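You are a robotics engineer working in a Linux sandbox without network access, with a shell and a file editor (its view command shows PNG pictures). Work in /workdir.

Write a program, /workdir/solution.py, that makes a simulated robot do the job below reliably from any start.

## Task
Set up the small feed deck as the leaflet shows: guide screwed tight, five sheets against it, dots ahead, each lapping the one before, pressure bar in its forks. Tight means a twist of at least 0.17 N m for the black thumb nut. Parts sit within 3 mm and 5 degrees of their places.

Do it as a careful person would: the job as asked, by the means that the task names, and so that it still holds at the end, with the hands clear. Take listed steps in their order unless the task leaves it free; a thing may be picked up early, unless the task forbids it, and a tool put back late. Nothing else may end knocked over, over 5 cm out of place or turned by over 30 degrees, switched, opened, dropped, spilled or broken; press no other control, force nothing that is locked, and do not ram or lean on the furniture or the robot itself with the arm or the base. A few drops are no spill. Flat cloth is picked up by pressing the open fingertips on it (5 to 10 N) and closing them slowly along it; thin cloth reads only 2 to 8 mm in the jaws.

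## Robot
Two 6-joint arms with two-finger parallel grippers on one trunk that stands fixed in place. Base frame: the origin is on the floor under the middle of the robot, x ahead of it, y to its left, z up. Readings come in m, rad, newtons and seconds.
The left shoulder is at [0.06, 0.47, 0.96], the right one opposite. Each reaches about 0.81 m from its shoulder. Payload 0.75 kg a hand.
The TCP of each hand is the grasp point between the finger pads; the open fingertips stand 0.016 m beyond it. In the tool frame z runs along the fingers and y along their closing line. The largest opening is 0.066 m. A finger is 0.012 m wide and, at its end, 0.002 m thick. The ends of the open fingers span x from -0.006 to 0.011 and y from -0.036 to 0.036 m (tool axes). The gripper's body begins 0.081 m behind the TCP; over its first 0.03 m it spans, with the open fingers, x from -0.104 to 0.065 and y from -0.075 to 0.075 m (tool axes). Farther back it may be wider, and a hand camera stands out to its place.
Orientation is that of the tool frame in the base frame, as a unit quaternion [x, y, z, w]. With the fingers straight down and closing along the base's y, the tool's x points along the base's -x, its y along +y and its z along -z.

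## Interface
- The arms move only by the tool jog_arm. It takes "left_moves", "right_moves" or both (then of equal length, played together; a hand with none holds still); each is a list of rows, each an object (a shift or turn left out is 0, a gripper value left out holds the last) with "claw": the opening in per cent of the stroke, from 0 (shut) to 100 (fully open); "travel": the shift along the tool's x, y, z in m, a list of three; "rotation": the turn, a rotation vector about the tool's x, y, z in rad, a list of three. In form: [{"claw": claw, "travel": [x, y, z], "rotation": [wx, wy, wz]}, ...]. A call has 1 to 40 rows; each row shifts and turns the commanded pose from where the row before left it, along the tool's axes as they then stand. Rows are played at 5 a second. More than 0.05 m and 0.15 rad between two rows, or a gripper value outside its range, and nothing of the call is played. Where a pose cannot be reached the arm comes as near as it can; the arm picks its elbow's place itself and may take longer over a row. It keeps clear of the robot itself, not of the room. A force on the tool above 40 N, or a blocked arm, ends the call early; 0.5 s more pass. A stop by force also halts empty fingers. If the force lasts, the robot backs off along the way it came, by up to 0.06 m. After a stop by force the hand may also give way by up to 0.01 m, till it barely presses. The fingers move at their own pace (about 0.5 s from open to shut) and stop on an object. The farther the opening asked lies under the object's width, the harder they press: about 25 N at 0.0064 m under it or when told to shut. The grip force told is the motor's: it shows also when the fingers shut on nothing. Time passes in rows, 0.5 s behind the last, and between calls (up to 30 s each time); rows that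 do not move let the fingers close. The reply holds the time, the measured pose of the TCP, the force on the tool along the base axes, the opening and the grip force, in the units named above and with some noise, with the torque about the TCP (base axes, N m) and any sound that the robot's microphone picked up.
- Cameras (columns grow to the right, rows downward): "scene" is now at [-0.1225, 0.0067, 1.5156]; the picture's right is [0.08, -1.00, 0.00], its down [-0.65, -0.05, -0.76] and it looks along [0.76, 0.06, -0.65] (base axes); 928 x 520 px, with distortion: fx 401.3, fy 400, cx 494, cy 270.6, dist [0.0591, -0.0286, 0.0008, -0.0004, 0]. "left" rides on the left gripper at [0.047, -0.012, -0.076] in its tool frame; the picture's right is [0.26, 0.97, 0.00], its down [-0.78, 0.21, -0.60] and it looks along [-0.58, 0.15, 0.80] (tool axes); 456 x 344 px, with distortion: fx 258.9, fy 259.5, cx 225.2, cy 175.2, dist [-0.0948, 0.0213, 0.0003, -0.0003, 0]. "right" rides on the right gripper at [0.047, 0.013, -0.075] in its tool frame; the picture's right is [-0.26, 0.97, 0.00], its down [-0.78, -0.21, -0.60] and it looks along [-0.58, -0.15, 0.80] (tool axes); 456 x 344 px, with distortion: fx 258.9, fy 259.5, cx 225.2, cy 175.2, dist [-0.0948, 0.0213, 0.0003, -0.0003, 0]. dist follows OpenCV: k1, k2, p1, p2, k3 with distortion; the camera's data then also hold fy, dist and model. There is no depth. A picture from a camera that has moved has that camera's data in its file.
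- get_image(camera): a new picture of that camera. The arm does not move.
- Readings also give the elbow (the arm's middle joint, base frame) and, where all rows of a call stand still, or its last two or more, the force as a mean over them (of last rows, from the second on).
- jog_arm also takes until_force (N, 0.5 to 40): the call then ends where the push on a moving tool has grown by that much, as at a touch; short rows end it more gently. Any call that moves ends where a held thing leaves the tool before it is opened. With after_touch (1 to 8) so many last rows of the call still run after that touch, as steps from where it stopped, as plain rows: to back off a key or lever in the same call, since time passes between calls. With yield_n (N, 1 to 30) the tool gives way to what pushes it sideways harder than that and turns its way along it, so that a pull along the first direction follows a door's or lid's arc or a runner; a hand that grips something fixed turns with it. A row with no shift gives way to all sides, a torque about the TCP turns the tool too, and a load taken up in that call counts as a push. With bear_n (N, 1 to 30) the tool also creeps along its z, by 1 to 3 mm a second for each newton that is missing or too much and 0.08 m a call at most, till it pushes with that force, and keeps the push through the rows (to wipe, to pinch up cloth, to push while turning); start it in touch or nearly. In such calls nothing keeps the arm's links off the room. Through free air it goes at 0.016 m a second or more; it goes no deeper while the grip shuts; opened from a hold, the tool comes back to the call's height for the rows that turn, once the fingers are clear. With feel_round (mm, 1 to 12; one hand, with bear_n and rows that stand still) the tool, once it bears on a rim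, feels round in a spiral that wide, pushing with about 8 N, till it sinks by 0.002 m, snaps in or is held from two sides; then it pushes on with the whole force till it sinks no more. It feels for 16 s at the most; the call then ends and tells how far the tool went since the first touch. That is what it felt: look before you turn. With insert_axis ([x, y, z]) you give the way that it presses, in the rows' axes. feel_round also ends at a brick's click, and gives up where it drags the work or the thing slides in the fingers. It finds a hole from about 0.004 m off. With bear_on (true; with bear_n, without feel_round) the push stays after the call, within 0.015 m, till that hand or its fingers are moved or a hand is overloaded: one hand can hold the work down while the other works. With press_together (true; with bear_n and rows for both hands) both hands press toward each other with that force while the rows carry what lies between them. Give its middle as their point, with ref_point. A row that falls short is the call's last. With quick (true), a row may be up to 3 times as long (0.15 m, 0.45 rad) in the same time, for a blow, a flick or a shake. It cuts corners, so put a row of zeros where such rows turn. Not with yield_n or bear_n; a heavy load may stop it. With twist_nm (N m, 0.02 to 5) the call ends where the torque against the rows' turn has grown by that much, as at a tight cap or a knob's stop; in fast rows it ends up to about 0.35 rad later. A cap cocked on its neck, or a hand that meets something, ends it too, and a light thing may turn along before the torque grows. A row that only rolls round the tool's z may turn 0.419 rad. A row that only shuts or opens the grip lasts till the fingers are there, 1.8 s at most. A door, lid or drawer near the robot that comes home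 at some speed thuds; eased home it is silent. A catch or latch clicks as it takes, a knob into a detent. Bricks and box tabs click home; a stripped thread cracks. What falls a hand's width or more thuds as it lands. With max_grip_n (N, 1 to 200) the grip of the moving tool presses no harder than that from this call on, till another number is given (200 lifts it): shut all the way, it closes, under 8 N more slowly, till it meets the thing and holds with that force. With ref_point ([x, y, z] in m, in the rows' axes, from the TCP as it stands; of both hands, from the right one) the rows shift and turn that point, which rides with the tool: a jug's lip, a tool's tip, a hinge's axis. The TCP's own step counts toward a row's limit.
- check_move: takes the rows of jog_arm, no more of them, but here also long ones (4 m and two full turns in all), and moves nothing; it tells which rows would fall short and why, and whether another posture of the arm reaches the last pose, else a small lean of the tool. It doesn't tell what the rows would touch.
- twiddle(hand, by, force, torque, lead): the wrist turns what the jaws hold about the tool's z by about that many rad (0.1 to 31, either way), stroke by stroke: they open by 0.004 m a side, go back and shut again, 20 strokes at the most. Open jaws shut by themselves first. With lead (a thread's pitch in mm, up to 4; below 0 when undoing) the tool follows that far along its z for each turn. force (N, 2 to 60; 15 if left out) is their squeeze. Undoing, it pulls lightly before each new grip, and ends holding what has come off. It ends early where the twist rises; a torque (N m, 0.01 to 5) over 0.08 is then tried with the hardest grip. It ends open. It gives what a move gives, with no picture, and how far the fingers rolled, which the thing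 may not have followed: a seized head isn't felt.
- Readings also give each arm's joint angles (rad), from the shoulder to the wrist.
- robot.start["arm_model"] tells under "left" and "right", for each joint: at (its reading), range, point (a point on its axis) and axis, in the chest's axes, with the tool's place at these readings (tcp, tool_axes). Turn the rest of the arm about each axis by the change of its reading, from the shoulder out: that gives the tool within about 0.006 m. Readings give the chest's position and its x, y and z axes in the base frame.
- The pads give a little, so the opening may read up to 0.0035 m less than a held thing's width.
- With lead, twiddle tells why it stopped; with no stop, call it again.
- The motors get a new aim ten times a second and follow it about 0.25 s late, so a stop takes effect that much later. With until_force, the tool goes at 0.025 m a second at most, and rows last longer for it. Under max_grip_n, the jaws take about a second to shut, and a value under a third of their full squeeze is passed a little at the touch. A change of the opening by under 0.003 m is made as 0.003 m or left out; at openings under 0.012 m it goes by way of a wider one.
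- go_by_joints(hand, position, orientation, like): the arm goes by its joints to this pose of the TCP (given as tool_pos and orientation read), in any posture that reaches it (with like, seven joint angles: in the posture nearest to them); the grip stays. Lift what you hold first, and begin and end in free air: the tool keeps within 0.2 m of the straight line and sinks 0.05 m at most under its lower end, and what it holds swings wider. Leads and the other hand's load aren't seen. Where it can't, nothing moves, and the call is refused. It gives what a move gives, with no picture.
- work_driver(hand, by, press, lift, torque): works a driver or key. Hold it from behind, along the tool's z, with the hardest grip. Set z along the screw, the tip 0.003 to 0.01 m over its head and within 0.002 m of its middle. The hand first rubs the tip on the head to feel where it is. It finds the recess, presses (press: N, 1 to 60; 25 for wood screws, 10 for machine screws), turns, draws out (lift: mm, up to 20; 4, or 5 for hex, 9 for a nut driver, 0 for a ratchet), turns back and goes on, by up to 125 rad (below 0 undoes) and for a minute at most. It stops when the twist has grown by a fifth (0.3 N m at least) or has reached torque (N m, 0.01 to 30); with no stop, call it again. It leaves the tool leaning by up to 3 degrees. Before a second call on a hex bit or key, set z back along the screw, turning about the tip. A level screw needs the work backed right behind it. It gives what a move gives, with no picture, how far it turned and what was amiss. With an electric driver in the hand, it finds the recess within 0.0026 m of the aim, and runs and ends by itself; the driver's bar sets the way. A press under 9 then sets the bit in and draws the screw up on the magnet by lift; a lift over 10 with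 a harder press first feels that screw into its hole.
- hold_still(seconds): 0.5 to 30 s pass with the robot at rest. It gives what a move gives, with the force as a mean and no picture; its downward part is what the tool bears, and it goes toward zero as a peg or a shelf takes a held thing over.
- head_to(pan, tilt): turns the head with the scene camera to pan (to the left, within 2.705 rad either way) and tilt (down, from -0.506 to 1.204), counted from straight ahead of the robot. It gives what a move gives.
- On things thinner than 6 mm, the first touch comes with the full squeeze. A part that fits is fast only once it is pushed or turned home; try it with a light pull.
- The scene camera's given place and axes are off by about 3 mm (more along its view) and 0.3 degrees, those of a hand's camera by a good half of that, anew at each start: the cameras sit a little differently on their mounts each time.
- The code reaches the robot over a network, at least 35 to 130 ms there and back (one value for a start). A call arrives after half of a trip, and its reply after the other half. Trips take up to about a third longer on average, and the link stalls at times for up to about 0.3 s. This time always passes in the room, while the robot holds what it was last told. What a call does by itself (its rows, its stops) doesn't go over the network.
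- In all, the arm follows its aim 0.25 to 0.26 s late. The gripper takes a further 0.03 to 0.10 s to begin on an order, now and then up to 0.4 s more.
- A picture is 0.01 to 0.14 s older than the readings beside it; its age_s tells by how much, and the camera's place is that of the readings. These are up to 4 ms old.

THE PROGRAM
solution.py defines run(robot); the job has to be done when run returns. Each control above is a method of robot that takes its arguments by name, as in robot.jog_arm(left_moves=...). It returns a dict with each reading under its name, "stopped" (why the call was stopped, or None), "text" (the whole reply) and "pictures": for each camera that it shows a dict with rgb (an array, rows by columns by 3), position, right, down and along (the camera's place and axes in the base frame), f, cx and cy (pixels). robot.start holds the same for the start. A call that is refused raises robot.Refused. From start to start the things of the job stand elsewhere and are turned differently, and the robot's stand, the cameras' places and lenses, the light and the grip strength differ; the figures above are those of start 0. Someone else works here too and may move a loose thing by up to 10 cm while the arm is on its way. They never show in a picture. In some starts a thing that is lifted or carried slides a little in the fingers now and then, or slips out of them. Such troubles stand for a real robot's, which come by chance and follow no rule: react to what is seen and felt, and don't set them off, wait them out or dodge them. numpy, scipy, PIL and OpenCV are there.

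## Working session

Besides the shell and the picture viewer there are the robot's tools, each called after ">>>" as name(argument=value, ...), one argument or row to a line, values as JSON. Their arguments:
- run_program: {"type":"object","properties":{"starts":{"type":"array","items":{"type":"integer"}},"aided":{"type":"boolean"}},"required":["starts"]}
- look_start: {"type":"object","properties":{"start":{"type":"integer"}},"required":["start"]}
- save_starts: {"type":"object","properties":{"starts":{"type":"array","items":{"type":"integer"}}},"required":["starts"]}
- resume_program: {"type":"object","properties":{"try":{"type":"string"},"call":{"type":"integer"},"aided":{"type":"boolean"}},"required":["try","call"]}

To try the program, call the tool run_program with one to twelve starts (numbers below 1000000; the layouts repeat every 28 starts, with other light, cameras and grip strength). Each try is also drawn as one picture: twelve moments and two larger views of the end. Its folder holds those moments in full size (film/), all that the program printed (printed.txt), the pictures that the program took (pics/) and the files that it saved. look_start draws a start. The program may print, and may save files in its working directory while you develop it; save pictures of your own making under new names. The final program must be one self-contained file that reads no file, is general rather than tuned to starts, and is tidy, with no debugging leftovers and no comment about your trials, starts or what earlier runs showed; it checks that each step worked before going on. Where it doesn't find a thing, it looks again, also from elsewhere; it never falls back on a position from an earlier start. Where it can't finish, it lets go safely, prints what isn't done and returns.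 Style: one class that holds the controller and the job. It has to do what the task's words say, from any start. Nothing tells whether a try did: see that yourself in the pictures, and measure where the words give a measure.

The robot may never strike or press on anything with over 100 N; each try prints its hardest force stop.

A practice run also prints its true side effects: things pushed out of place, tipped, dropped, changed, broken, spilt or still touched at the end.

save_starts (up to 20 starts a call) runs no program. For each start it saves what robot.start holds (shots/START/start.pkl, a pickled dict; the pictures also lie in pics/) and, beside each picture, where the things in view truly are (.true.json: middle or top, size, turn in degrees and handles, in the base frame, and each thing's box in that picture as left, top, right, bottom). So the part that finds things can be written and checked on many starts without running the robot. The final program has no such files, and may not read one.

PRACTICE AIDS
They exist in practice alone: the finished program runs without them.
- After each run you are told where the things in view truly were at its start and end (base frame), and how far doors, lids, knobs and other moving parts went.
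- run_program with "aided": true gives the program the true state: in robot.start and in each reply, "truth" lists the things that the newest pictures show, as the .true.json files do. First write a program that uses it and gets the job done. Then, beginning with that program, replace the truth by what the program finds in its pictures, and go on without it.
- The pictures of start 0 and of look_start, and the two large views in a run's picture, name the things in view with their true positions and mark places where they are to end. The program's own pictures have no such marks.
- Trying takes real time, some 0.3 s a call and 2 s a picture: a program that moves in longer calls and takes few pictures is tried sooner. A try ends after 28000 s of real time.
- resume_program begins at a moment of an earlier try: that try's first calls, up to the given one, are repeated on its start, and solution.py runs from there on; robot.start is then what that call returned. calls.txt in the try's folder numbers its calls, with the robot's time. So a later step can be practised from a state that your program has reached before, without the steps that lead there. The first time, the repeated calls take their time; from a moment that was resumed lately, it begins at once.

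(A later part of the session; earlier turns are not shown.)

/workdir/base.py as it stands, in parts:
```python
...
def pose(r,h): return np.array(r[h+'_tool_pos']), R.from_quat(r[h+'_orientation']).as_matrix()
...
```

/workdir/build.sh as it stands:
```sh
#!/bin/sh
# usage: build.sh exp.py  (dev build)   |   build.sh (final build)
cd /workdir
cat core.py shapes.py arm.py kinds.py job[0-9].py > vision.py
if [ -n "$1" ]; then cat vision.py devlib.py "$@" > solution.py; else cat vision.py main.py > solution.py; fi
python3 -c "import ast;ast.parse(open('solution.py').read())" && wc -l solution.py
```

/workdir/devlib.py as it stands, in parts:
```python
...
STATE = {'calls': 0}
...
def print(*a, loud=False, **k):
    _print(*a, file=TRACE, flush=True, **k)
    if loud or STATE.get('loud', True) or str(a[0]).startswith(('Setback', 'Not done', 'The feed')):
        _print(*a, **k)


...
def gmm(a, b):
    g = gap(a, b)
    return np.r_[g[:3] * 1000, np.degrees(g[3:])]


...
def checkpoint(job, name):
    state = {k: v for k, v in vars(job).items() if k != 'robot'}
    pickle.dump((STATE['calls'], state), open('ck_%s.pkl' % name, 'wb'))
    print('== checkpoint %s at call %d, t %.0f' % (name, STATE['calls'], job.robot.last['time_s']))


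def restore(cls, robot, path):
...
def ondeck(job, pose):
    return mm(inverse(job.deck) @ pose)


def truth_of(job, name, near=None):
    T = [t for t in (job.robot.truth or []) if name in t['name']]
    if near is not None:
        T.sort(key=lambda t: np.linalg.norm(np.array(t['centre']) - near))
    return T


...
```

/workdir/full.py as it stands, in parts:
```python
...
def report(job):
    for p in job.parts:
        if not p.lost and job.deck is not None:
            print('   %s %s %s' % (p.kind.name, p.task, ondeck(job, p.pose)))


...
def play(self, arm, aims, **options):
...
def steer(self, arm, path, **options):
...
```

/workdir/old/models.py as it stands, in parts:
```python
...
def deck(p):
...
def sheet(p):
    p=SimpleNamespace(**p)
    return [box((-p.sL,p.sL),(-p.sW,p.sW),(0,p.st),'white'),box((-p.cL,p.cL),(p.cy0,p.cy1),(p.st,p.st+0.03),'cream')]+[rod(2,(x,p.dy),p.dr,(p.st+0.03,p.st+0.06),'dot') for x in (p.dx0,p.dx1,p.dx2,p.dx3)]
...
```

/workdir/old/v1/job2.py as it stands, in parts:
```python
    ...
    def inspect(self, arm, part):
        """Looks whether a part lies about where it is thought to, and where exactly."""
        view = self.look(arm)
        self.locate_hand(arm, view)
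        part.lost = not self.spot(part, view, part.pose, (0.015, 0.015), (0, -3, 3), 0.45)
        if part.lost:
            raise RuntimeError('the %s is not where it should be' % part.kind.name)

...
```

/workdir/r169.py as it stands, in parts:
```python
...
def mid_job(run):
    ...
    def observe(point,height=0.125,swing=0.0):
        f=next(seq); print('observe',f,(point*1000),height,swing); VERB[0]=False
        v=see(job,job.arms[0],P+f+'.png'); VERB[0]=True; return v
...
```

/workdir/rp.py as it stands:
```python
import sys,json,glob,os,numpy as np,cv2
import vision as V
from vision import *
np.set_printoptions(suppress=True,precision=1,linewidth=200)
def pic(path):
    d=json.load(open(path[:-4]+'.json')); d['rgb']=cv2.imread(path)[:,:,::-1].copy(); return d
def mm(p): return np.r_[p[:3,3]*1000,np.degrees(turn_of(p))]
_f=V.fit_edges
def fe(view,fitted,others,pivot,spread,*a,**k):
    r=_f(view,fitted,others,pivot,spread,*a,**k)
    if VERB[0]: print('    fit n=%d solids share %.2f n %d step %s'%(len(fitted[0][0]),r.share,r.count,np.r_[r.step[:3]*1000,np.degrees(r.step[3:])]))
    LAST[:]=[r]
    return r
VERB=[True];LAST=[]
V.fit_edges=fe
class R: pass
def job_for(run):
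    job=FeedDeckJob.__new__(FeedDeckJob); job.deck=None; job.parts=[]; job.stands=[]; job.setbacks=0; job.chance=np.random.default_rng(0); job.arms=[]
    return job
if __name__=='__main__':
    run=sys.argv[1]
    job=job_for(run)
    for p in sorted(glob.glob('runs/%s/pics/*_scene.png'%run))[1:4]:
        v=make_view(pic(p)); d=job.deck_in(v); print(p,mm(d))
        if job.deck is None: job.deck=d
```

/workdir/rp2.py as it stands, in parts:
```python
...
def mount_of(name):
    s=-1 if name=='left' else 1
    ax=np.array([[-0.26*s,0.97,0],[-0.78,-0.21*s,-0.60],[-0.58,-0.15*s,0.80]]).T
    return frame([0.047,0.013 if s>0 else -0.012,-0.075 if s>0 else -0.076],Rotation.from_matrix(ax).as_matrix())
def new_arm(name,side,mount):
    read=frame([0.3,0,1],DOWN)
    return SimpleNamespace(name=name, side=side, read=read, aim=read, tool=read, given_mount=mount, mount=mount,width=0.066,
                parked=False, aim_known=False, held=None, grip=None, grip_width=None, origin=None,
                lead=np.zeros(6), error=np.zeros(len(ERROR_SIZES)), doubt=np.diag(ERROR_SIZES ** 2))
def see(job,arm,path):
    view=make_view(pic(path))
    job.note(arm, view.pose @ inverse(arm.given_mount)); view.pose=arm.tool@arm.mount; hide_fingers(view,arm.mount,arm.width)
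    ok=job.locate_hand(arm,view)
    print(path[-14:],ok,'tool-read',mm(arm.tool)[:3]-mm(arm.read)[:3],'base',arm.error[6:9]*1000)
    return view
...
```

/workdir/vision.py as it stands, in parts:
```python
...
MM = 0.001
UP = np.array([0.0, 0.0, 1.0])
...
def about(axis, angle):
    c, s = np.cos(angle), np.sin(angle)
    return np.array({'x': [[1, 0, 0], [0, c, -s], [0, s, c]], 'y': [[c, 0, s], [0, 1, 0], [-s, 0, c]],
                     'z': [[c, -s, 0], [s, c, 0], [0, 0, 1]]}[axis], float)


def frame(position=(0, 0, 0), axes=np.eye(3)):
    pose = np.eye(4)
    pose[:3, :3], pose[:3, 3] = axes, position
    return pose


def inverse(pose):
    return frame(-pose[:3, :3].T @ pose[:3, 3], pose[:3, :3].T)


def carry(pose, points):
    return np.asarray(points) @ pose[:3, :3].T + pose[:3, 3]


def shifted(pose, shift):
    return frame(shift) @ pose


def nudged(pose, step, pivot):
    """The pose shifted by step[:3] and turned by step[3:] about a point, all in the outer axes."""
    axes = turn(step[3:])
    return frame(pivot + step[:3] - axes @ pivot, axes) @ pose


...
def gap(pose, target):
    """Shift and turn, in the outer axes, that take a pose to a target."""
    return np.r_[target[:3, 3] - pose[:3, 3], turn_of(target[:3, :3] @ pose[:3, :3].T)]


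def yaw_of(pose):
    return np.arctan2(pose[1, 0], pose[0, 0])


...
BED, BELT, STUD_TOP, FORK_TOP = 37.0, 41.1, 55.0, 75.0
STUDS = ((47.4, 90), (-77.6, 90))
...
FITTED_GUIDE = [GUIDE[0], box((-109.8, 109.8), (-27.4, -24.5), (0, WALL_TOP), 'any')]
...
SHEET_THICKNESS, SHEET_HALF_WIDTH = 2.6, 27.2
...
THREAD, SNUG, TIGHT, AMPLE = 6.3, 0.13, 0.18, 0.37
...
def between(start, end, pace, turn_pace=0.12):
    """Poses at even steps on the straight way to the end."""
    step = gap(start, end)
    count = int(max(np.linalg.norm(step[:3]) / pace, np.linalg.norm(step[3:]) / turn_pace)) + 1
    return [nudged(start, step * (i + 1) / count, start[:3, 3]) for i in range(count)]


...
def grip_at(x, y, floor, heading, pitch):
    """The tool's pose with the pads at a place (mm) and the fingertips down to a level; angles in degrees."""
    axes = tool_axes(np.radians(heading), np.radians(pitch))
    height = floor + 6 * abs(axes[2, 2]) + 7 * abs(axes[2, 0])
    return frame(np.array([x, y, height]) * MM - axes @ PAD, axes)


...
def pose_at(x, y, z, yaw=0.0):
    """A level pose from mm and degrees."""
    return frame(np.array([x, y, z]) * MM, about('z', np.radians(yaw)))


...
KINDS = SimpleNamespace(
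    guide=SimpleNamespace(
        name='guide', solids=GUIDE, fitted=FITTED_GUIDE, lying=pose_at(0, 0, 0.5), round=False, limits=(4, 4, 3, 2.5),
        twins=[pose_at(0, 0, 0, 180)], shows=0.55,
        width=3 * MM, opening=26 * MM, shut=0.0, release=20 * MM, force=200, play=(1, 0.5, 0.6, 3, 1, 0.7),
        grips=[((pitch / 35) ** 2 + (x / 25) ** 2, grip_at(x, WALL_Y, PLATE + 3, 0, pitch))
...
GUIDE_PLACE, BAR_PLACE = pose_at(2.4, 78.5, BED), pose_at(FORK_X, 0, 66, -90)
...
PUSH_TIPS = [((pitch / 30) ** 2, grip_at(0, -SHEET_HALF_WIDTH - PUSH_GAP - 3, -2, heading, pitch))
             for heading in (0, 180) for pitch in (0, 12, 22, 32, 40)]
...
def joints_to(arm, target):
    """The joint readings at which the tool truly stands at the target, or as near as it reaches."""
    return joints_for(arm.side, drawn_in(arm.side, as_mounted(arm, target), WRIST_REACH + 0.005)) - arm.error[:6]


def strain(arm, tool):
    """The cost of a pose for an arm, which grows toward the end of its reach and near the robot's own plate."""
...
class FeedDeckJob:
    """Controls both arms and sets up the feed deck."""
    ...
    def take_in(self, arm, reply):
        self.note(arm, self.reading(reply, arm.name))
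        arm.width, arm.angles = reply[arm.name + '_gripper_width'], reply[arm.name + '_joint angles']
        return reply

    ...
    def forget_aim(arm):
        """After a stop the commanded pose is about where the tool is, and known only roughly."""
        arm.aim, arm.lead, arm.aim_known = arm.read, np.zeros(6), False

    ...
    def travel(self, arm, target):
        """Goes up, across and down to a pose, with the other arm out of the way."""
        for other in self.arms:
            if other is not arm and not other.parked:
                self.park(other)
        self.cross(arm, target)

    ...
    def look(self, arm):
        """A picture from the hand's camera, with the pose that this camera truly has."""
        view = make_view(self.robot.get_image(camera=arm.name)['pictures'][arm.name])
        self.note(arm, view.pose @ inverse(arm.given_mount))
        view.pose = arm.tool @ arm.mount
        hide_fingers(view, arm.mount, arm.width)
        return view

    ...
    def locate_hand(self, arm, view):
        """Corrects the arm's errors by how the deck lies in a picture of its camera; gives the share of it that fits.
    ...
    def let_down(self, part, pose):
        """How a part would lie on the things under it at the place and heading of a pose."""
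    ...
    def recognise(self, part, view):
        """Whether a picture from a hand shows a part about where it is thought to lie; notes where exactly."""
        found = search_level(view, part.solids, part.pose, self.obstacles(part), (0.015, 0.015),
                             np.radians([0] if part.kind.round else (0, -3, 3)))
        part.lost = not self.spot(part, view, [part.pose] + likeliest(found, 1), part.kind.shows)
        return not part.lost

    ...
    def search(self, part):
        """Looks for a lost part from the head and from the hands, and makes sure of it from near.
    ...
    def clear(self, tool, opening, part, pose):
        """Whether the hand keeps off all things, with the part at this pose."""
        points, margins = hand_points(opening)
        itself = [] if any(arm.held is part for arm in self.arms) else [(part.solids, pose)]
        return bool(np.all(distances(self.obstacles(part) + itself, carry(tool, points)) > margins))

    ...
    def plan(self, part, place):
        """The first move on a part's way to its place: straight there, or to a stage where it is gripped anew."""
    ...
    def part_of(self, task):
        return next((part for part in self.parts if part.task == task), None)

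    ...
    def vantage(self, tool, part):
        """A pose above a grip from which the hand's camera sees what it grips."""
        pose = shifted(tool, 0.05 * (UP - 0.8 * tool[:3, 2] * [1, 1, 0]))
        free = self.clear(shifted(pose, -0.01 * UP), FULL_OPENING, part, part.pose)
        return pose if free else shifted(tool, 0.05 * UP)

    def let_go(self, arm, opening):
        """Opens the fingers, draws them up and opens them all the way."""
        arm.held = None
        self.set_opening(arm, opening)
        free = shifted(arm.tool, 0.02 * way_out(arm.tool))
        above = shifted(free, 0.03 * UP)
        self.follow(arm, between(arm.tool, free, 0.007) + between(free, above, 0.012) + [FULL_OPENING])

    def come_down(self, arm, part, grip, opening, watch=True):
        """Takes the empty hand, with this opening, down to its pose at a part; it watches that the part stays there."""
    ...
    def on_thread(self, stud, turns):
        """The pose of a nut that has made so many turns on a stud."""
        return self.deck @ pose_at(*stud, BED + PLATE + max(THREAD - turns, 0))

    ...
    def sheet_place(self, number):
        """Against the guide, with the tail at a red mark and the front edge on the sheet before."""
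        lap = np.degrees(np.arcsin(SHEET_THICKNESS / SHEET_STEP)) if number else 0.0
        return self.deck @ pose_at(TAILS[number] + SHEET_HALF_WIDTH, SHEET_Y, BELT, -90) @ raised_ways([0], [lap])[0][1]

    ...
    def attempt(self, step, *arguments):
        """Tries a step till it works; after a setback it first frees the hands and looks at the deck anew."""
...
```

View /workdir/v/m.png

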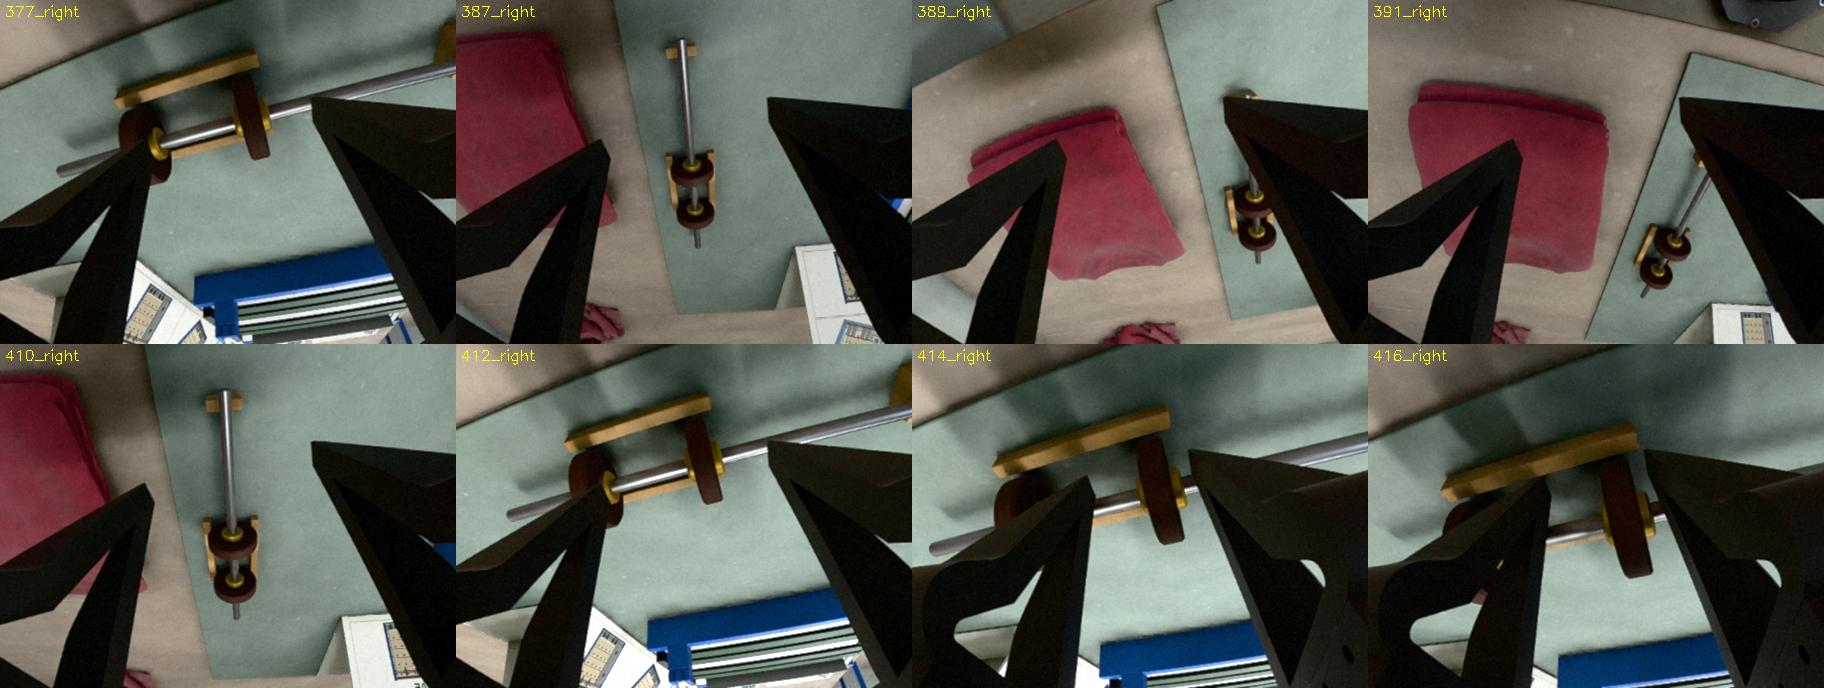

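```bash
cd /workdir && cat > ff.py <<'EOF'
from rp2 import *
VERB[0]=False
def mk(kind,pose,**k):
    p=SimpleNamespace(kind=kind, solids=kind.solids, pose=pose, home=None, goal=None, task=None,lost=False, elusive=False, placed=False, landmark=False, turns=0.0, trail=np.zeros(2), decoys=[], bad_grips=[], drags=[]); vars(p).update(k); return p
def fake(x,y,yaw=0,nuts=True):
    job=job_for(''); job.deck=pose_at(x,y,736,yaw); job.arms=[new_arm('left',-1,mount_of('left')),new_arm('right',1,mount_of('right'))]
    job.parts=[mk(KINDS.guide,job.deck@GUIDE_PLACE)]+[mk(KINDS.nut,job.on_thread(s,THREAD)) for s in STUDS[:2*nuts]]
    return job
if __name__=='__main__':
  from multiprocessing import Pool
  def row(d):
    job=fake(*d); s=mk(KINDS.sheet,None); job.parts.append(s); out='%s '%(d,)
    for x in (40,55,65,75,85,92,98,104,108,114):
        s.pose=job.let_down(s,job.deck@pose_at(x,-30,50,-90))
        p=job.plan(s,job.sheet_place(0)); out+=' %d:%s'%(x,'-' if p.cost==np.inf else '%.0f%s'%(p.cost,p.arm.name[0]))
    return out
  with Pool(4) as P:
    for r in P.map(row,[(575,-100),(544,-93),(527,-50),(527,-150),(493,52),(491,3),(450,-50),(380,0)]): print(r)
EOF
nproc; time python3 ff.py
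```

```text
2
(575, -100)  40:6r 55:- 65:- 75:- 85:- 92:- 98:- 104:- 108:- 114:-
(544, -93)  40:3r 55:3r 65:4r 75:14r 85:- 92:- 98:- 104:- 108:- 114:-
(527, -50)  40:3r 55:3r 65:4r 75:14r 85:- 92:- 98:- 104:- 108:- 114:-
(527, -150)  40:1r 55:1r 65:1r 75:2r 85:2r 92:- 98:- 104:- 108:10r 114:10r
(493, 52)  40:3l 55:3l 65:3l 75:4l 85:- 92:- 98:- 104:- 108:- 114:-
(491, 3)  40:3r 55:3r 65:3r 75:3r 85:13r 92:- 98:- 104:- 108:- 114:-
(450, -50)  40:1r 55:1r 65:1r 75:1r 85:1r 92:- 98:- 104:- 108:9r 114:9r
(380, 0)  40:1r 55:1r 65:1r 75:1r 85:1r 92:- 98:- 104:- 108:9r 114:9r
real	0m17.050s
user	0m25.894s
sys	0m0.283s
```

```bash
cd /workdir && cat > callof.py <<'EOF'
import sys,glob
run=sys.argv[1]
pics=[p.split('/')[-1] for p in sorted(glob.glob('runs/%s/pics/*.png'%run)) if '/000_' not in p]
calls=[l.split()[0] for l in open('runs/%s/calls.txt'%run) if 'get_image' in l]
for a in sys.argv[2:]:
    print(a,[c for p,c in zip(pics,calls) if p.startswith(a.zfill(3))])
EOF
python3 callof.py 068_start163 379 390 392 394 400 417; python3 callof.py 068_start160 247 249 251; sed -n '330,372p' runs/068_start163/calls.txt | tr '\n' ';'
```

```text
379 ['335']
390 ['346']
392 ['348']
394 ['350']
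400 ['356']
417 ['372']
247 ['214']
249 ['216']
251 ['218']
330 778.2 s get_image;331 780.3 s jog_arm;332 781.0 s jog_arm;333 781.0 s get_image;334 782.3 s jog_arm;335 782.3 s get_image;336 783.1 s jog_arm;337 785.2 s jog_arm;338 786.5 s jog_arm;339 790.1 s jog_arm;340 791.0 s jog_arm;341 793.0 s jog_arm;342 793.9 s jog_arm;343 794.6 s go_by_joints;344 799.6 s jog_arm;345 800.6 s head_to;346 800.7 s get_image;347 805.1 s head_to;348 805.1 s get_image;349 811.7 s jog_arm;350 811.8 s get_image;351 813.8 s jog_arm;352 813.9 s get_image;353 816.7 s jog_arm;354 816.7 s get_image;355 820.8 s jog_arm;356 820.9 s get_image;357 826.4 s jog_arm;358 827.2 s jog_arm;359 828.4 s jog_arm;360 829.1 s jog_arm;361 829.9 s jog_arm;362 830.6 s jog_arm;363 836.6 s jog_arm;364 837.3 s jog_arm;365 839.6 s jog_arm;366 840.4 s jog_arm;367 842.4 s jog_arm;368 843.2 s jog_arm;369 844.0 s go_by_joints;370 849.0 s jog_arm;371 850.0 s head_to;372 850.0 s get_image;
```

```bash
cd /workdir && cat > e31.py <<'EOF'


def adopt(job, nuts=2):
    """state after guide and nuts are on"""
    job.attempt(job.survey)
    k = lambda n: [p for p in job.parts if p.kind.name == n]
    g = k('guide')[0]
    g.pose, g.solids, g.lost, g.task, g.placed = job.deck @ GUIDE_PLACE, FITTED_GUIDE, False, 'guide', True
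    spare = sorted(k('nut'), key=lambda p: not p.lost)
    for p, s in list(zip(spare, STUDS))[:nuts]:
        p.pose, p.landmark, p.lost, p.task, p.placed, p.turns = job.on_thread(s, THREAD), True, False, s, True, THREAD
    report(job)
    return k


def tsheet(job, near):
    T = truth_of(job, 'sheet', near)[0]
    d = [t for t in job.robot.truth if t['name'] == 'small feed deck']
    return '%s yaw %.0f tilt %.0f' % ((carry(inverse(job.deck), T['centre']) * 1000).round(1).tolist(), T['yaw'] - np.degrees(yaw_of(job.deck)), T['tilt'])
EOF
cat > e32.py <<'EOF'


def dev_run(robot):
    job = FeedDeckJob(robot)
    STATE['job'] = job
    k = adopt(job)
    s = next(p for p in k('sheet') if p.lost)
    s.task, s.goal = 0, job.sheet_place(0)
    s.pose = shifted(s.goal, 0.03 * UP)
    job.search(s)
    print(ondeck(job, s.pose), tsheet(job, s.pose[:3, 3]), loud=True)
    checkpoint(job, 'a')
EOF
./build.sh full.py e31.py e32.py
```

```text
2224 solution.py
```

>>> resume_program(
  try="068_start163",
  call=346,
  aided=true,
)

```text
start 163: the program ran to its end; ended at 801 s after 0 calls; force stops 0; side effects: none; picture: runs/069_start163/film.png
truly, at the start (base frame, m): small feed deck middle [0.527, -0.05, 0.774], turned -90.0 degrees; aluminium guide middle [0.522, -0.245, 0.746], turned -90.0 degrees; small tag sheet middle [0.462, 0.14, 0.746], turned 2.0 degrees; small tag sheet middle [0.462, 0.224, 0.746], turned -1.0 degrees; small tag sheet middle [0.462, 0.308, 0.746], turned 1.0 degrees; small tag sheet middle [0.642, 0.198, 0.746], turned -2.0 degrees; small tag sheet middle [0.642, 0.282, 0.746], turned 1.0 degrees; pressure bar middle [0.552, -0.399, 0.758], turned 0.0 degrees; black thumb nut middle [0.369, -0.262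, 0.743], turned 38.0 degrees; black thumb nut middle [0.494, -0.328, 0.743], turned 109.0 degrees; feed deck board middle [0.632, -0.05, 0.742], turned -90.0 degrees
truly, at the end (base frame, m): small feed deck middle [0.528, -0.051, 0.774], turned -90.0 degrees; aluminium guide middle [0.529, 0.028, 0.782], turned -89.0 degrees; small tag sheet middle [0.624, -0.082, 0.778], turned -88.0 degrees; small tag sheet middle [0.462, 0.224, 0.746], turned -1.0 degrees; small tag sheet middle [0.462, 0.308, 0.746], turned 1.0 degrees; small tag sheet middle [0.642, 0.198, 0.746], turned -2.0 degrees; small tag sheet middle [0.642, 0.282, 0.746], turned 1.0 degrees; pressure bar middle [0.552, -0.399, 0.758], turned 0.0 degrees; black thumb nut middle [0.45, 0.04, 0.782], turned -55.0 degrees; black thumb nut middle [0.575, 0.039, 0.782], turned 79.0 degrees; folded red t-shirt middle [0.531, -0.575, 0.761], turned -89.0 degrees; folded red t-shirt middle [0.53, -0.583, 0.74], turned -91.0 degrees
Traceback (most recent call last):
  File "solution.py", line 2042, in run
    dev_run(spy)
    ~~~~~~~^^^^^
  File "solution.py", line 2216, in dev_run
    job = FeedDeckJob(robot)
  File "solution.py", line 797, in __init__
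    self.arms = [self.new_arm('left', -1), self.new_arm('right', 1)]
                 ~~~~~~~~~~~~^^^^^^^^^^^^
  File "solution.py", line 806, in new_arm
    mount = inverse(read) @ make_view(start['pictures'][name]).pose
                                      ~~~~~~~~~~~~~~~~~^^^^^^
KeyError: 'left'

calls 0 pictures 0 cpu 0 t 801
```

```bash
cd /workdir && python3 - <<'EOF'
s=open('e31.py').read()
s+='''

def restart(robot):
    r = dict(robot.hold_still(seconds=0.5))
    r['pictures'] = {c: robot.get_image(camera=c)['pictures'][c] for c in ('left', 'right')}
    robot.start = r
    job = FeedDeckJob(robot)
    STATE['job'] = job
    return job
'''
open('e31.py','w').write(s)
s=open('e32.py').read().replace("    job = FeedDeckJob(robot)\n    STATE['job'] = job\n","    job = restart(robot)\n")
open('e32.py','w').write(s)
EOF
./build.sh full.py e31.py e32.py
```

```text
2232 solution.py
```

>>> resume_program(
  try="068_start163",
  call=346,
  aided=true,
)

```text
start 163: the program ran to its end; ended at 1003 s after 75 calls; force stops 0; side effects: none; picture: runs/070_start163/film.png
truly, at the start (base frame, m): small feed deck middle [0.527, -0.05, 0.774], turned -90.0 degrees; aluminium guide middle [0.522, -0.245, 0.746], turned -90.0 degrees; small tag sheet middle [0.462, 0.14, 0.746], turned 2.0 degrees; small tag sheet middle [0.462, 0.224, 0.746], turned -1.0 degrees; small tag sheet middle [0.462, 0.308, 0.746], turned 1.0 degrees; small tag sheet middle [0.642, 0.198, 0.746], turned -2.0 degrees; small tag sheet middle [0.642, 0.282, 0.746], turned 1.0 degrees; pressure bar middle [0.552, -0.399, 0.758], turned 0.0 degrees; black thumb nut middle [0.369, -0.262, 0.743], turned 38.0 degrees; black thumb nut middle [0.494, -0.328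, 0.743], turned 109.0 degrees; feed deck board middle [0.632, -0.05, 0.742], turned -90.0 degrees
truly, at the end (base frame, m): small feed deck middle [0.528, -0.051, 0.774], turned -90.0 degrees; aluminium guide middle [0.529, 0.028, 0.782], turned -89.0 degrees; small tag sheet middle [0.624, -0.082, 0.778], turned -88.0 degrees; small tag sheet middle [0.462, 0.224, 0.746], turned -1.0 degrees; small tag sheet middle [0.462, 0.308, 0.746], turned 1.0 degrees; small tag sheet middle [0.642, 0.198, 0.746], turned -2.0 degrees; small tag sheet middle [0.642, 0.282, 0.746], turned 1.0 degrees; pressure bar middle [0.552, -0.399, 0.758], turned 0.0 degrees; black thumb nut middle [0.45, 0.04, 0.782], turned -55.0 degrees; black thumb nut middle [0.575, 0.039, 0.782], turned 79.0 degrees; feed deck board middle [0.632, -0.05, 0.742], turned -90.0 degrees; feed deck leaflet middle [0.808, -0.05, 0.869], turned -90.0 degrees
Setback: the left hand could not make out the deck.
Setback: the left hand could not make out the deck.
[ 97.13 -31.46  41.3    0.35  -0.32 -87.68] [99.8, -33.4, 41.2] yaw -88 tilt 0
calls 75 pictures 25 cpu 105 t 1003
```

```bash
cd /workdir && cat > t7.py <<'EOF'
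from ff import *
for d in [(575,-100),(544,-93),(527,-50),(527,-150),(493,52),(491,3),(450,-50),(380,0)]:
    job=fake(*d); s=mk(KINDS.sheet,None); job.parts.append(s); out='%s '%(d,)
    for x in (55,75,85,97):
        s.pose=job.deck@pose_at(x,-31,BELT,-88)
        o=[(cost+strain(arm,s.pose@tip),arm.name,i) for i,(cost,tip) in enumerate(PUSH_TIPS) for arm in job.arms if job.clear(s.pose@tip,0,s,s.pose)]
        out+=' %d:%s'%(x,'%.1f %s %d'%min(o) if o else None)
    print(out)
EOF
python3 t7.py; cat > r163.py <<'EOF'
from r169 import *
run='068_start163'; P='runs/%s/pics/'%run
job,k=mid_job(run)
s=min(k('sheet'),key=lambda p:np.linalg.norm(p.pose[:2,3]-[0.462,0.14]))
arm=job.arms[1]
for f in ('394','396','398','421','424','426','448','451','453','477','480','482'):
    v=see(job,arm,P+f+'_right.png'); s.pose=job.sheet_place(0) if f<'400' else shifted(job.sheet_place(0),[-0.008,0,0]); s.lost=False
    print(job.recognise(s,v),mm(inverse(job.deck)@s.pose), LAST[0].share, LAST[0].count)
EOF
python3 r163.py
```

```text
(575, -100)  55:1.8 right 8 75:inf left 0 85:inf left 0 97:inf left 0
(544, -93)  55:0.7 right 7 75:1.4 right 8 85:2.0 right 8 97:2.8 right 9
(527, -50)  55:1.0 right 7 75:1.6 right 8 85:2.2 right 9 97:3.0 right 9
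(527, -150)  55:0.0 right 5 75:0.2 right 6 85:0.3 right 6 97:0.6 right 7
(493, 52)  55:1.1 left 3 75:1.5 left 3 85:1.9 left 4 97:2.4 left 4
(491, 3)  55:1.0 right 7 75:1.5 right 8 85:2.0 right 9 97:2.5 right 9
(450, -50)  55:0.0 right 5 75:0.2 right 6 85:0.2 right 6 97:0.2 right 6
(380, 0)  55:0.0 right 5 75:0.0 right 5 85:0.2 right 6 97:0.2 right 6
/394_right.png 0.6930596285434996 tool-read [-3.5  3.5  0.3] base [-4.2  1.9 -0.5]
True [ 97.2 -31.5  41.3   0.3  -0.2 -87.7] 0.8269662921348314 368
/396_right.png 0.924863387978142 tool-read [-3.9  3.4  0.1] base [-4.2  1.8 -0.5]
True [ 97.4 -31.4  41.3   0.3  -0.2 -87.7] 0.8287671232876712 363
/398_right.png 0.8630412890231621 tool-read [-3.9  3.2  0.1] base [-4.3  1.6 -0.4]
True [ 97.  -31.4  41.3   0.3  -0.2 -87.8] 0.8328981723237598 319
/421_right.png 0.9420916162489196 tool-read [-3.4  3.7  0.5] base [-4.3  1.6 -0.4]
True [ 93.8 -29.4  41.2   0.3  -0.2 -87.4] 0.8283062645011601 357
/424_right.png 0.9251612903225807 tool-read [-3.8  3.5  0.2] base [-4.5  1.6 -0.3]
True [ 93.5 -29.4  41.3   0.3  -0.3 -87.4] 0.825287356321839 359
/426_right.png 0.9242819843342036 tool-read [-3.9  3.4  0.3] base [-4.5  1.6 -0.3]
True [ 93.5 -29.4  41.3   0.3  -0.3 -87.4] 0.8263888888888888 357
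/448_right.png 0.9155693261037955 tool-read [-3.2  4.1  0.3] base [-4.7  1.8 -0.5]
True [ 88.4 -29.1  41.2   0.3  -0.2 -87.4] 0.8115577889447236 323
/451_right.png 0.9418457648546145 tool-read [-3.8  3.8  0.3] base [-4.7  1.7 -0.5]
True [ 88.2 -29.1  41.3   0.3  -0.2 -87.4] 0.8179551122194514 328
/453_right.png 0.9310344827586207 tool-read [-3.7  3.7  0.4] base [-4.8  1.7 -0.6]
True [ 88.  -29.   41.3   0.3  -0.2 -87.4] 0.8213399503722084 331
/477_right.png 0.8516605166051661 tool-read [-3.2  4.   0.3] base [-4.8  1.8 -0.8]
True [ 86.6 -29.   41.2   0.3  -0.2 -87.4] 0.7988980716253443 290
/480_right.png 0.8708074534161491 tool-read [-1.8  3.6  0.8] base [-4.9  1.8 -0.2]
True [ 86.7 -29.2  41.2   0.4  -0.2 -87.2] 0.687089715536105 314
/482_right.png 0.88 tool-read [-2.4  2.9  0.8] base [-5.   1.9 -0.3]
False [ 92.3 -29.8  41.1   0.    0.  -90. ] 0.0 0
```

```bash
cd /workdir && python3 - <<'EOF'
s=open('e31.py').read()
a=s.index('def tsheet'); b=s.index('def restart')
s=s[:a]+'''def tsheet(job, near, name='sheet'):
    T = truth_of(job, name, near)
    if not T:
        return None
    T = T[0]
    d = [t for t in job.robot.truth if t['name'] == 'small feed deck']
    if d:
        STATE['tdeck'] = frame([*d[0]['centre'][:2], d[0]['centre'][2] - 0.038], about('z', np.radians(d[0]['yaw'] + 90)))
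    D = STATE.get('tdeck', job.deck)
    return np.r_[carry(inverse(D), T['centre']) * 1000, T['yaw'] - np.degrees(yaw_of(D)), T['tilt']]


'''+s[b:]
open('e31.py','w').write(s)
EOF
cat > e33.py <<'EOF'


def tips(job, sheet, target, opening):
    options = []
    for heading in (90, 60, 120, -90, -60, -120):
        for pitch in (0, 15, 28, 38, 46):
            grip = grip_at(0, -8, SHEET_THICKNESS + 1, heading, pitch)
            for arm in job.arms:
                cost = (pitch / 35) ** 2 + abs(np.cos(np.radians(heading))) + sum(strain(arm, p @ grip) for p in (sheet.pose, target))
                if cost < np.inf and all(job.clear(p @ shifted(grip, MM * UP), opening, sheet, p) for p in (sheet.pose, target)):
                    options.append((cost, arm.name, heading, pitch, arm, grip))
    best = min(options, key=lambda o: o[0])
    print(best[:4], loud=True)
    return best[4:]


def slide(job, sheet, target, mode, opening=0.05):
    arm, grip = tips(job, sheet, target, opening)
    job.travel(arm, job.vantage(sheet.pose @ grip, sheet))
    job.locate_hand(arm, job.look(arm))
    job.come_down(arm, sheet, grip, opening, watch=False)
    F = lambda: np.array(job.robot.last[arm.name + '_wrist_force'])
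    show = lambda s: print(s, gmm(arm.tool, target @ grip).round(1), 'F', F().round(), tsheet(job, sheet.pose[:3, 3]).round(1), loud=True)
    show('touch')
    if mode == 'bear':
        down = (-UP @ arm.tool[:3, :3]).tolist()
        job.play(arm, [arm.aim] * 8, bear_n=5, insert_axis=down)
        show('press')
        for _ in range(4):
            miss = gap(arm.tool, target @ grip) * [1, 1, 0, 0, 0, 1]
            job.play(arm, [arm.aim] * 3 + between(arm.aim, nudged(arm.aim, miss, arm.aim[:3, 3]), 0.002), bear_n=5, insert_axis=down)
            show('move ')
        job.forget_aim(arm)
    else:
        aim = shifted(arm.tool, -mode * MM * UP)
        job.steer(arm, [joints_to(arm, aim)])
        show('press')
        for _ in range(4):
            miss = gap(arm.tool, target @ grip) * [1, 1, 0, 0, 0, 1]
            job.play(arm, between(arm.aim, nudged(arm.aim, miss, arm.aim[:3, 3]), 0.003))
            show('move ')
    job.let_go(arm, opening)
    show('free ')
    sheet.pose = target
    job.recognise(sheet, job.observe(sheet.pose[:3, 3]))
    print('seen', ondeck(job, sheet.pose).round(1), 'wanted', ondeck(job, target).round(1), loud=True)


def dev_run(robot):
    job = restore(FeedDeckJob, robot, '/workdir/runs/070_start163/ck_a.pkl')
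    STATE['job'] = job
    s = job.part_of(0)
    for mode, t in (('bear', (70, -33, -90)), (4, (100, -30, -90)), (4, (75, -33, -93)), ('bear', (100, -30, -90))):
        print('---', mode, t, loud=True)
        slide(job, s, job.deck @ pose_at(t[0], t[1], BELT, t[2]), mode)
EOF
./build.sh full.py e31.py e33.py
```

```text
2282 solution.py
```

>>> resume_program(
  try="070_start163",
  call=75,
  aided=true,
)

```text
start 163: the program ran to its end; ended at 154 s after 1 calls; force stops 1, the hardest at 40 N; side effects: fd guide is still touched; picture: runs/071_start163/film.png
truly, at the start (base frame, m): small feed deck middle [0.527, -0.05, 0.774], turned -90.0 degrees; aluminium guide middle [0.522, -0.245, 0.746], turned -90.0 degrees; small tag sheet middle [0.462, 0.14, 0.746], turned 2.0 degrees; small tag sheet middle [0.462, 0.224, 0.746], turned -1.0 degrees; small tag sheet middle [0.462, 0.308, 0.746], turned 1.0 degrees; small tag sheet middle [0.642, 0.198, 0.746], turned -2.0 degrees; small tag sheet middle [0.642, 0.282, 0.746], turned 1.0 degrees; pressure bar middle [0.552, -0.399, 0.758], turned 0.0 degrees; black thumb nut middle [0.369, -0.262, 0.743], turned 38.0 degrees; black thumb nut middle [0.494, -0.328, 0.743], turned 109.0 degrees; feed deck board middle [0.632, -0.05, 0.742], turned -90.0 degrees
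truly, at the end (base frame, m): small feed deck middle [0.526, -0.051, 0.774], turned -90.0 degrees; aluminium guide middle [0.527, 0.027, 0.784], turned -90.0 degrees; small tag sheet middle [0.462, 0.14, 0.746], turned 2.0 degrees; small tag sheet middle [0.462, 0.224, 0.746], turned -1.0 degrees; small tag sheet middle [0.462, 0.308, 0.746], turned 1.0 degrees; small tag sheet middle [0.642, 0.198, 0.746], turned -2.0 degrees; small tag sheet middle [0.642, 0.282, 0.746], turned 1.0 degrees; pressure bar middle [0.552, -0.399, 0.758], turned 0.0 degrees; black thumb nut middle [0.369, -0.262, 0.743], turned 38.0 degrees; feed deck board middle [0.632, -0.05, 0.742], turned -90.0 degrees; feed deck leaflet middle [0.808, -0.05, 0.869], turned -90.0 degrees
--- bear (70, -33, -90)
(np.float64(1.315169118831289), 'right', 90, 38)
on.py", line 985, in cross
    self.follow(arm, up + across + down)
    ~~~~~~~~~~~^^^^^^^^^^^^^^^^^^^^^^^^^
  File "solution.py", line 910, in follow
    return self.glide(arm, [pose if np.isscalar(pose) else joints_to(arm, pose) for pose in poses], **options)
           ~~~~~~~~~~^^^^^^^^^^^^^^^^^^^^^^^^^^^^^^^^^^^^^^^^^^^^^^^^^^^^^^^^^^^^^^^^^^^^^^^^^^^^^^^^^^^^^^^^^
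  File "solution.py", line 897, in glide
    raise RuntimeError('the %s arm was stopped: %s' % (arm.name, reply['stopped']))
RuntimeError: the right arm was stopped: stopped in row 3 (right hand): the force on the tool passed its limit at 40 N (the readings are from after the stop); the commanded pose is now the measured one

calls 76 pictures 0 cpu 0 t 154
```

```bash
cd /workdir && cat >> e31.py <<'EOF'


def rejoin(robot, path):
    job = restore(FeedDeckJob, robot, path)
    STATE['job'] = job
    r = robot.hold_still(seconds=0.5)
    for arm in job.arms:
        job.take_in(arm, r)
        job.forget_aim(arm)
        arm.parked = True
    return job
EOF
python3 - <<'EOF'
s=open('/workdir/e33.py').read().replace("""    job = restore(FeedDeckJob, robot, '/workdir/runs/070_start163/ck_a.pkl')
    STATE['job'] = job
""","""    job = rejoin(robot, '/workdir/runs/070_start163/ck_a.pkl')
""")
open('/workdir/e33.py','w').write(s)
EOF
./build.sh full.py e31.py e33.py
```

```text
2292 solution.py
```

>>> resume_program(
  try="068_start163",
  call=346,
  aided=true,
)

```text
start 163: the program ran to its end; ended at 918 s after 84 calls; force stops 1, the hardest at 40 N; side effects: none; picture: runs/072_start163/film.png
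truly, at the start (base frame, m): small feed deck middle [0.527, -0.05, 0.774], turned -90.0 degrees; aluminium guide middle [0.522, -0.245, 0.746], turned -90.0 degrees; small tag sheet middle [0.462, 0.14, 0.746], turned 2.0 degrees; small tag sheet middle [0.462, 0.224, 0.746], turned -1.0 degrees; small tag sheet middle [0.462, 0.308, 0.746], turned 1.0 degrees; small tag sheet middle [0.642, 0.198, 0.746], turned -2.0 degrees; small tag sheet middle [0.642, 0.282, 0.746], turned 1.0 degrees; pressure bar middle [0.552, -0.399, 0.758], turned 0.0 degrees; black thumb nut middle [0.369, -0.262, 0.743], turned 38.0 degrees; black thumb nut middle [0.494, -0.328, 0.743], turned 109.0 degrees; feed deck board middle [0.632, -0.05, 0.742], turned -90.0 degrees
truly, at the end (base frame, m): small feed deck middle [0.528, -0.05, 0.774], turned -90.0 degrees; aluminium guide middle [0.529, 0.028, 0.782], turned -89.0 degrees; small tag sheet middle [0.627, -0.083, 0.778], turned -90.0 degrees; small tag sheet middle [0.462, 0.224, 0.746], turned -1.0 degrees; small tag sheet middle [0.462, 0.308, 0.746], turned 1.0 degrees; small tag sheet middle [0.642, 0.198, 0.746], turned -2.0 degrees; small tag sheet middle [0.642, 0.282, 0.746], turned 1.0 degrees; pressure bar middle [0.552, -0.399, 0.758], turned 0.0 degrees; black thumb nut middle [0.45, 0.04, 0.782], turned -55.0 degrees; black thumb nut middle [0.575, 0.04, 0.782], turned 79.0 degrees; feed deck board middle [0.632, -0.05, 0.742], turned -90.0 degrees; feed deck leaflet middle [0.808, -0.05, 0.869], turned -90.0 degrees
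ve  [-0.1  3.2  4.  -0.6  3.1  0.4] F [ 0. -6. 10.] [ 99. -31.  42. -88.   0.]
free  [ 18.6  -8.8 -19.6   0.1   0.6  -0.5] F [ 0.  0. -4.] [ 99. -32.  42. -88.   0.]
seen [ 70.  -33.   41.1   0.    0.  -90. ] wanted [ 70.  -33.   41.1   0.    0.  -90. ]
--- 4 (100, -30, -90)
(np.float64(1.6182971537677404), 'right', 90, 38)
touch [30.3  2.7  0.1  0.2  0.1 -0.1] F [-0.  1.  2.] [ 99. -32.  42. -88.   0.]
press [29.8  0.9  2.8 -0.2  0.2 -0.6] F [-0.  0.  2.] [ 99. -32.  42. -88.   0.]
move  [16.  -9.4  3.9  0.7 -0.9 -0.6] F [-29. -18.  14.] [100. -32.  42. -90.   0.]
move  [16.2 -9.2  3.3  1.4 -1.  -0.7] F [-5. -3.  3.] [100. -32.  42. -90.   0.]
move  [ 1.9 -3.6 -0.2  0.9 -0.8 -0.4] F [-10. -10.   2.] [100. -32.  42. -90.   0.]
move  [-0.6 -0.1 -1.1  0.9 -0.9  0.1] F [-3. -3.  1.] [100. -32.  42. -90.   0.]
free  [ -0.7   0.5 -42.8   1.2  -1.1   0.1] F [-0. -0. -3.] [100. -32.  42. -90.   0.]
seen [101.3 -31.8  41.3   0.3  -0.2 -89.9] wanted [100.  -30.   41.1   0.    0.  -90. ]
--- 4 (75, -33, -93)
(np.float64(1.5775539191148693), 'right', 90, 38)
touch [-26.3   0.1   0.6  -0.1   0.4  -3.5] F [-0. -0. -0.] [100. -32.  42. -90.   0.]
press [-28.   -1.2   0.1  -0.4   1.2  -3.7] F [2. 1. 2.] [100. -32.  42. -90.   0.]
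move  [-8.6  8.2  2.3 -0.8  1.8  0.9] F [7. 5. 2.] [ 99. -32.  45. -90.   6.]
move  [-1.7  4.9  4.4 -0.2  1.2  0.6] F [8. 5. 3.] [100. -32.  42. -90.   0.]
move  [-0.7  4.1  4.3 -0.   1.   0.4] F [-0. -4.  4.] [100. -32.  42. -90.   0.]
move  [ 9.7 -9.5  4.2  0.   1.  -0.9] F [-8. -8.  3.] [100. -32.  42. -90.   0.]
free  [  9.7  -8.6 -38.1   0.6   0.7  -1.1] F [-1. -1. -4.] [100. -32.  42. -90.   0.]
seen [ 75.  -33.   41.1  -0.   -0.  -93. ] wanted [ 75.  -33.   41.1  -0.   -0.  -93. ]
--- bear (100, -30, -90)
(np.float64(1.6238951979709484), 'right', 90, 38)
touch [25.2  3.3 -0.5  0.4 -0.   2.9] F [2. 2. 2.] [100. -32.  42. -90.   0.]
press [23.6  2.1  4.1  0.   0.6  2.9] F [-5. -4.  8.] [100. -32.  42. -90.   0.]
move  [15.9 -6.2  3.8  1.5 -1.  -0.6] F [-28. -20.  13.] [100. -32.  42. -90.   0.]
move  [-7.6 -0.2  1.7  0.1  0.2  0. ] F [-12.  -8.   6.] [100. -32.  42. -90.   0.]
move  [-7.7  0.6  1.6 -0.1  1.2 -0.3] F [10. 10.  5.] [100. -32.  42. -90.   0.]
move  [-5.3  3.   2.  -0.2  1.5  0. ] F [11. 10.  6.] [100. -32.  42. -90.   0.]
free  [  2.5   9.6 -21.2   1.2  -1.3   1.1] F [ 5.  4. -4.] [ 99. -33.  42. -90.   0.]
seen [100.1 -32.   41.3   0.3  -0.2 -89.7] wanted [100.  -30.   41.1   0.    0.  -90. ]
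calls 159 pictures 8 cpu 4 t 918
```

```bash
cd /workdir && cat ed.py && python3 - <<'EOF'
from ed import *
import inspect
print(inspect.signature(sub), inspect.signature(span))
EOF
```

```text
def sub(path, a, b, count=1):
    s=open(path).read()
    assert a in s, (path, a[:70])
    open(path,'w').write(s.replace(a,b,count))
def span(path, start, end, new):
    """replace from start (incl.) up to end (excl.)"""
    s=open(path).read()
    i=s.index(start); j=s.index(end,i+1) if end else len(s)
    open(path,'w').write(s[:i]+new+s[j:])
(path, a, b, count=1) (path, start, end, new)
```

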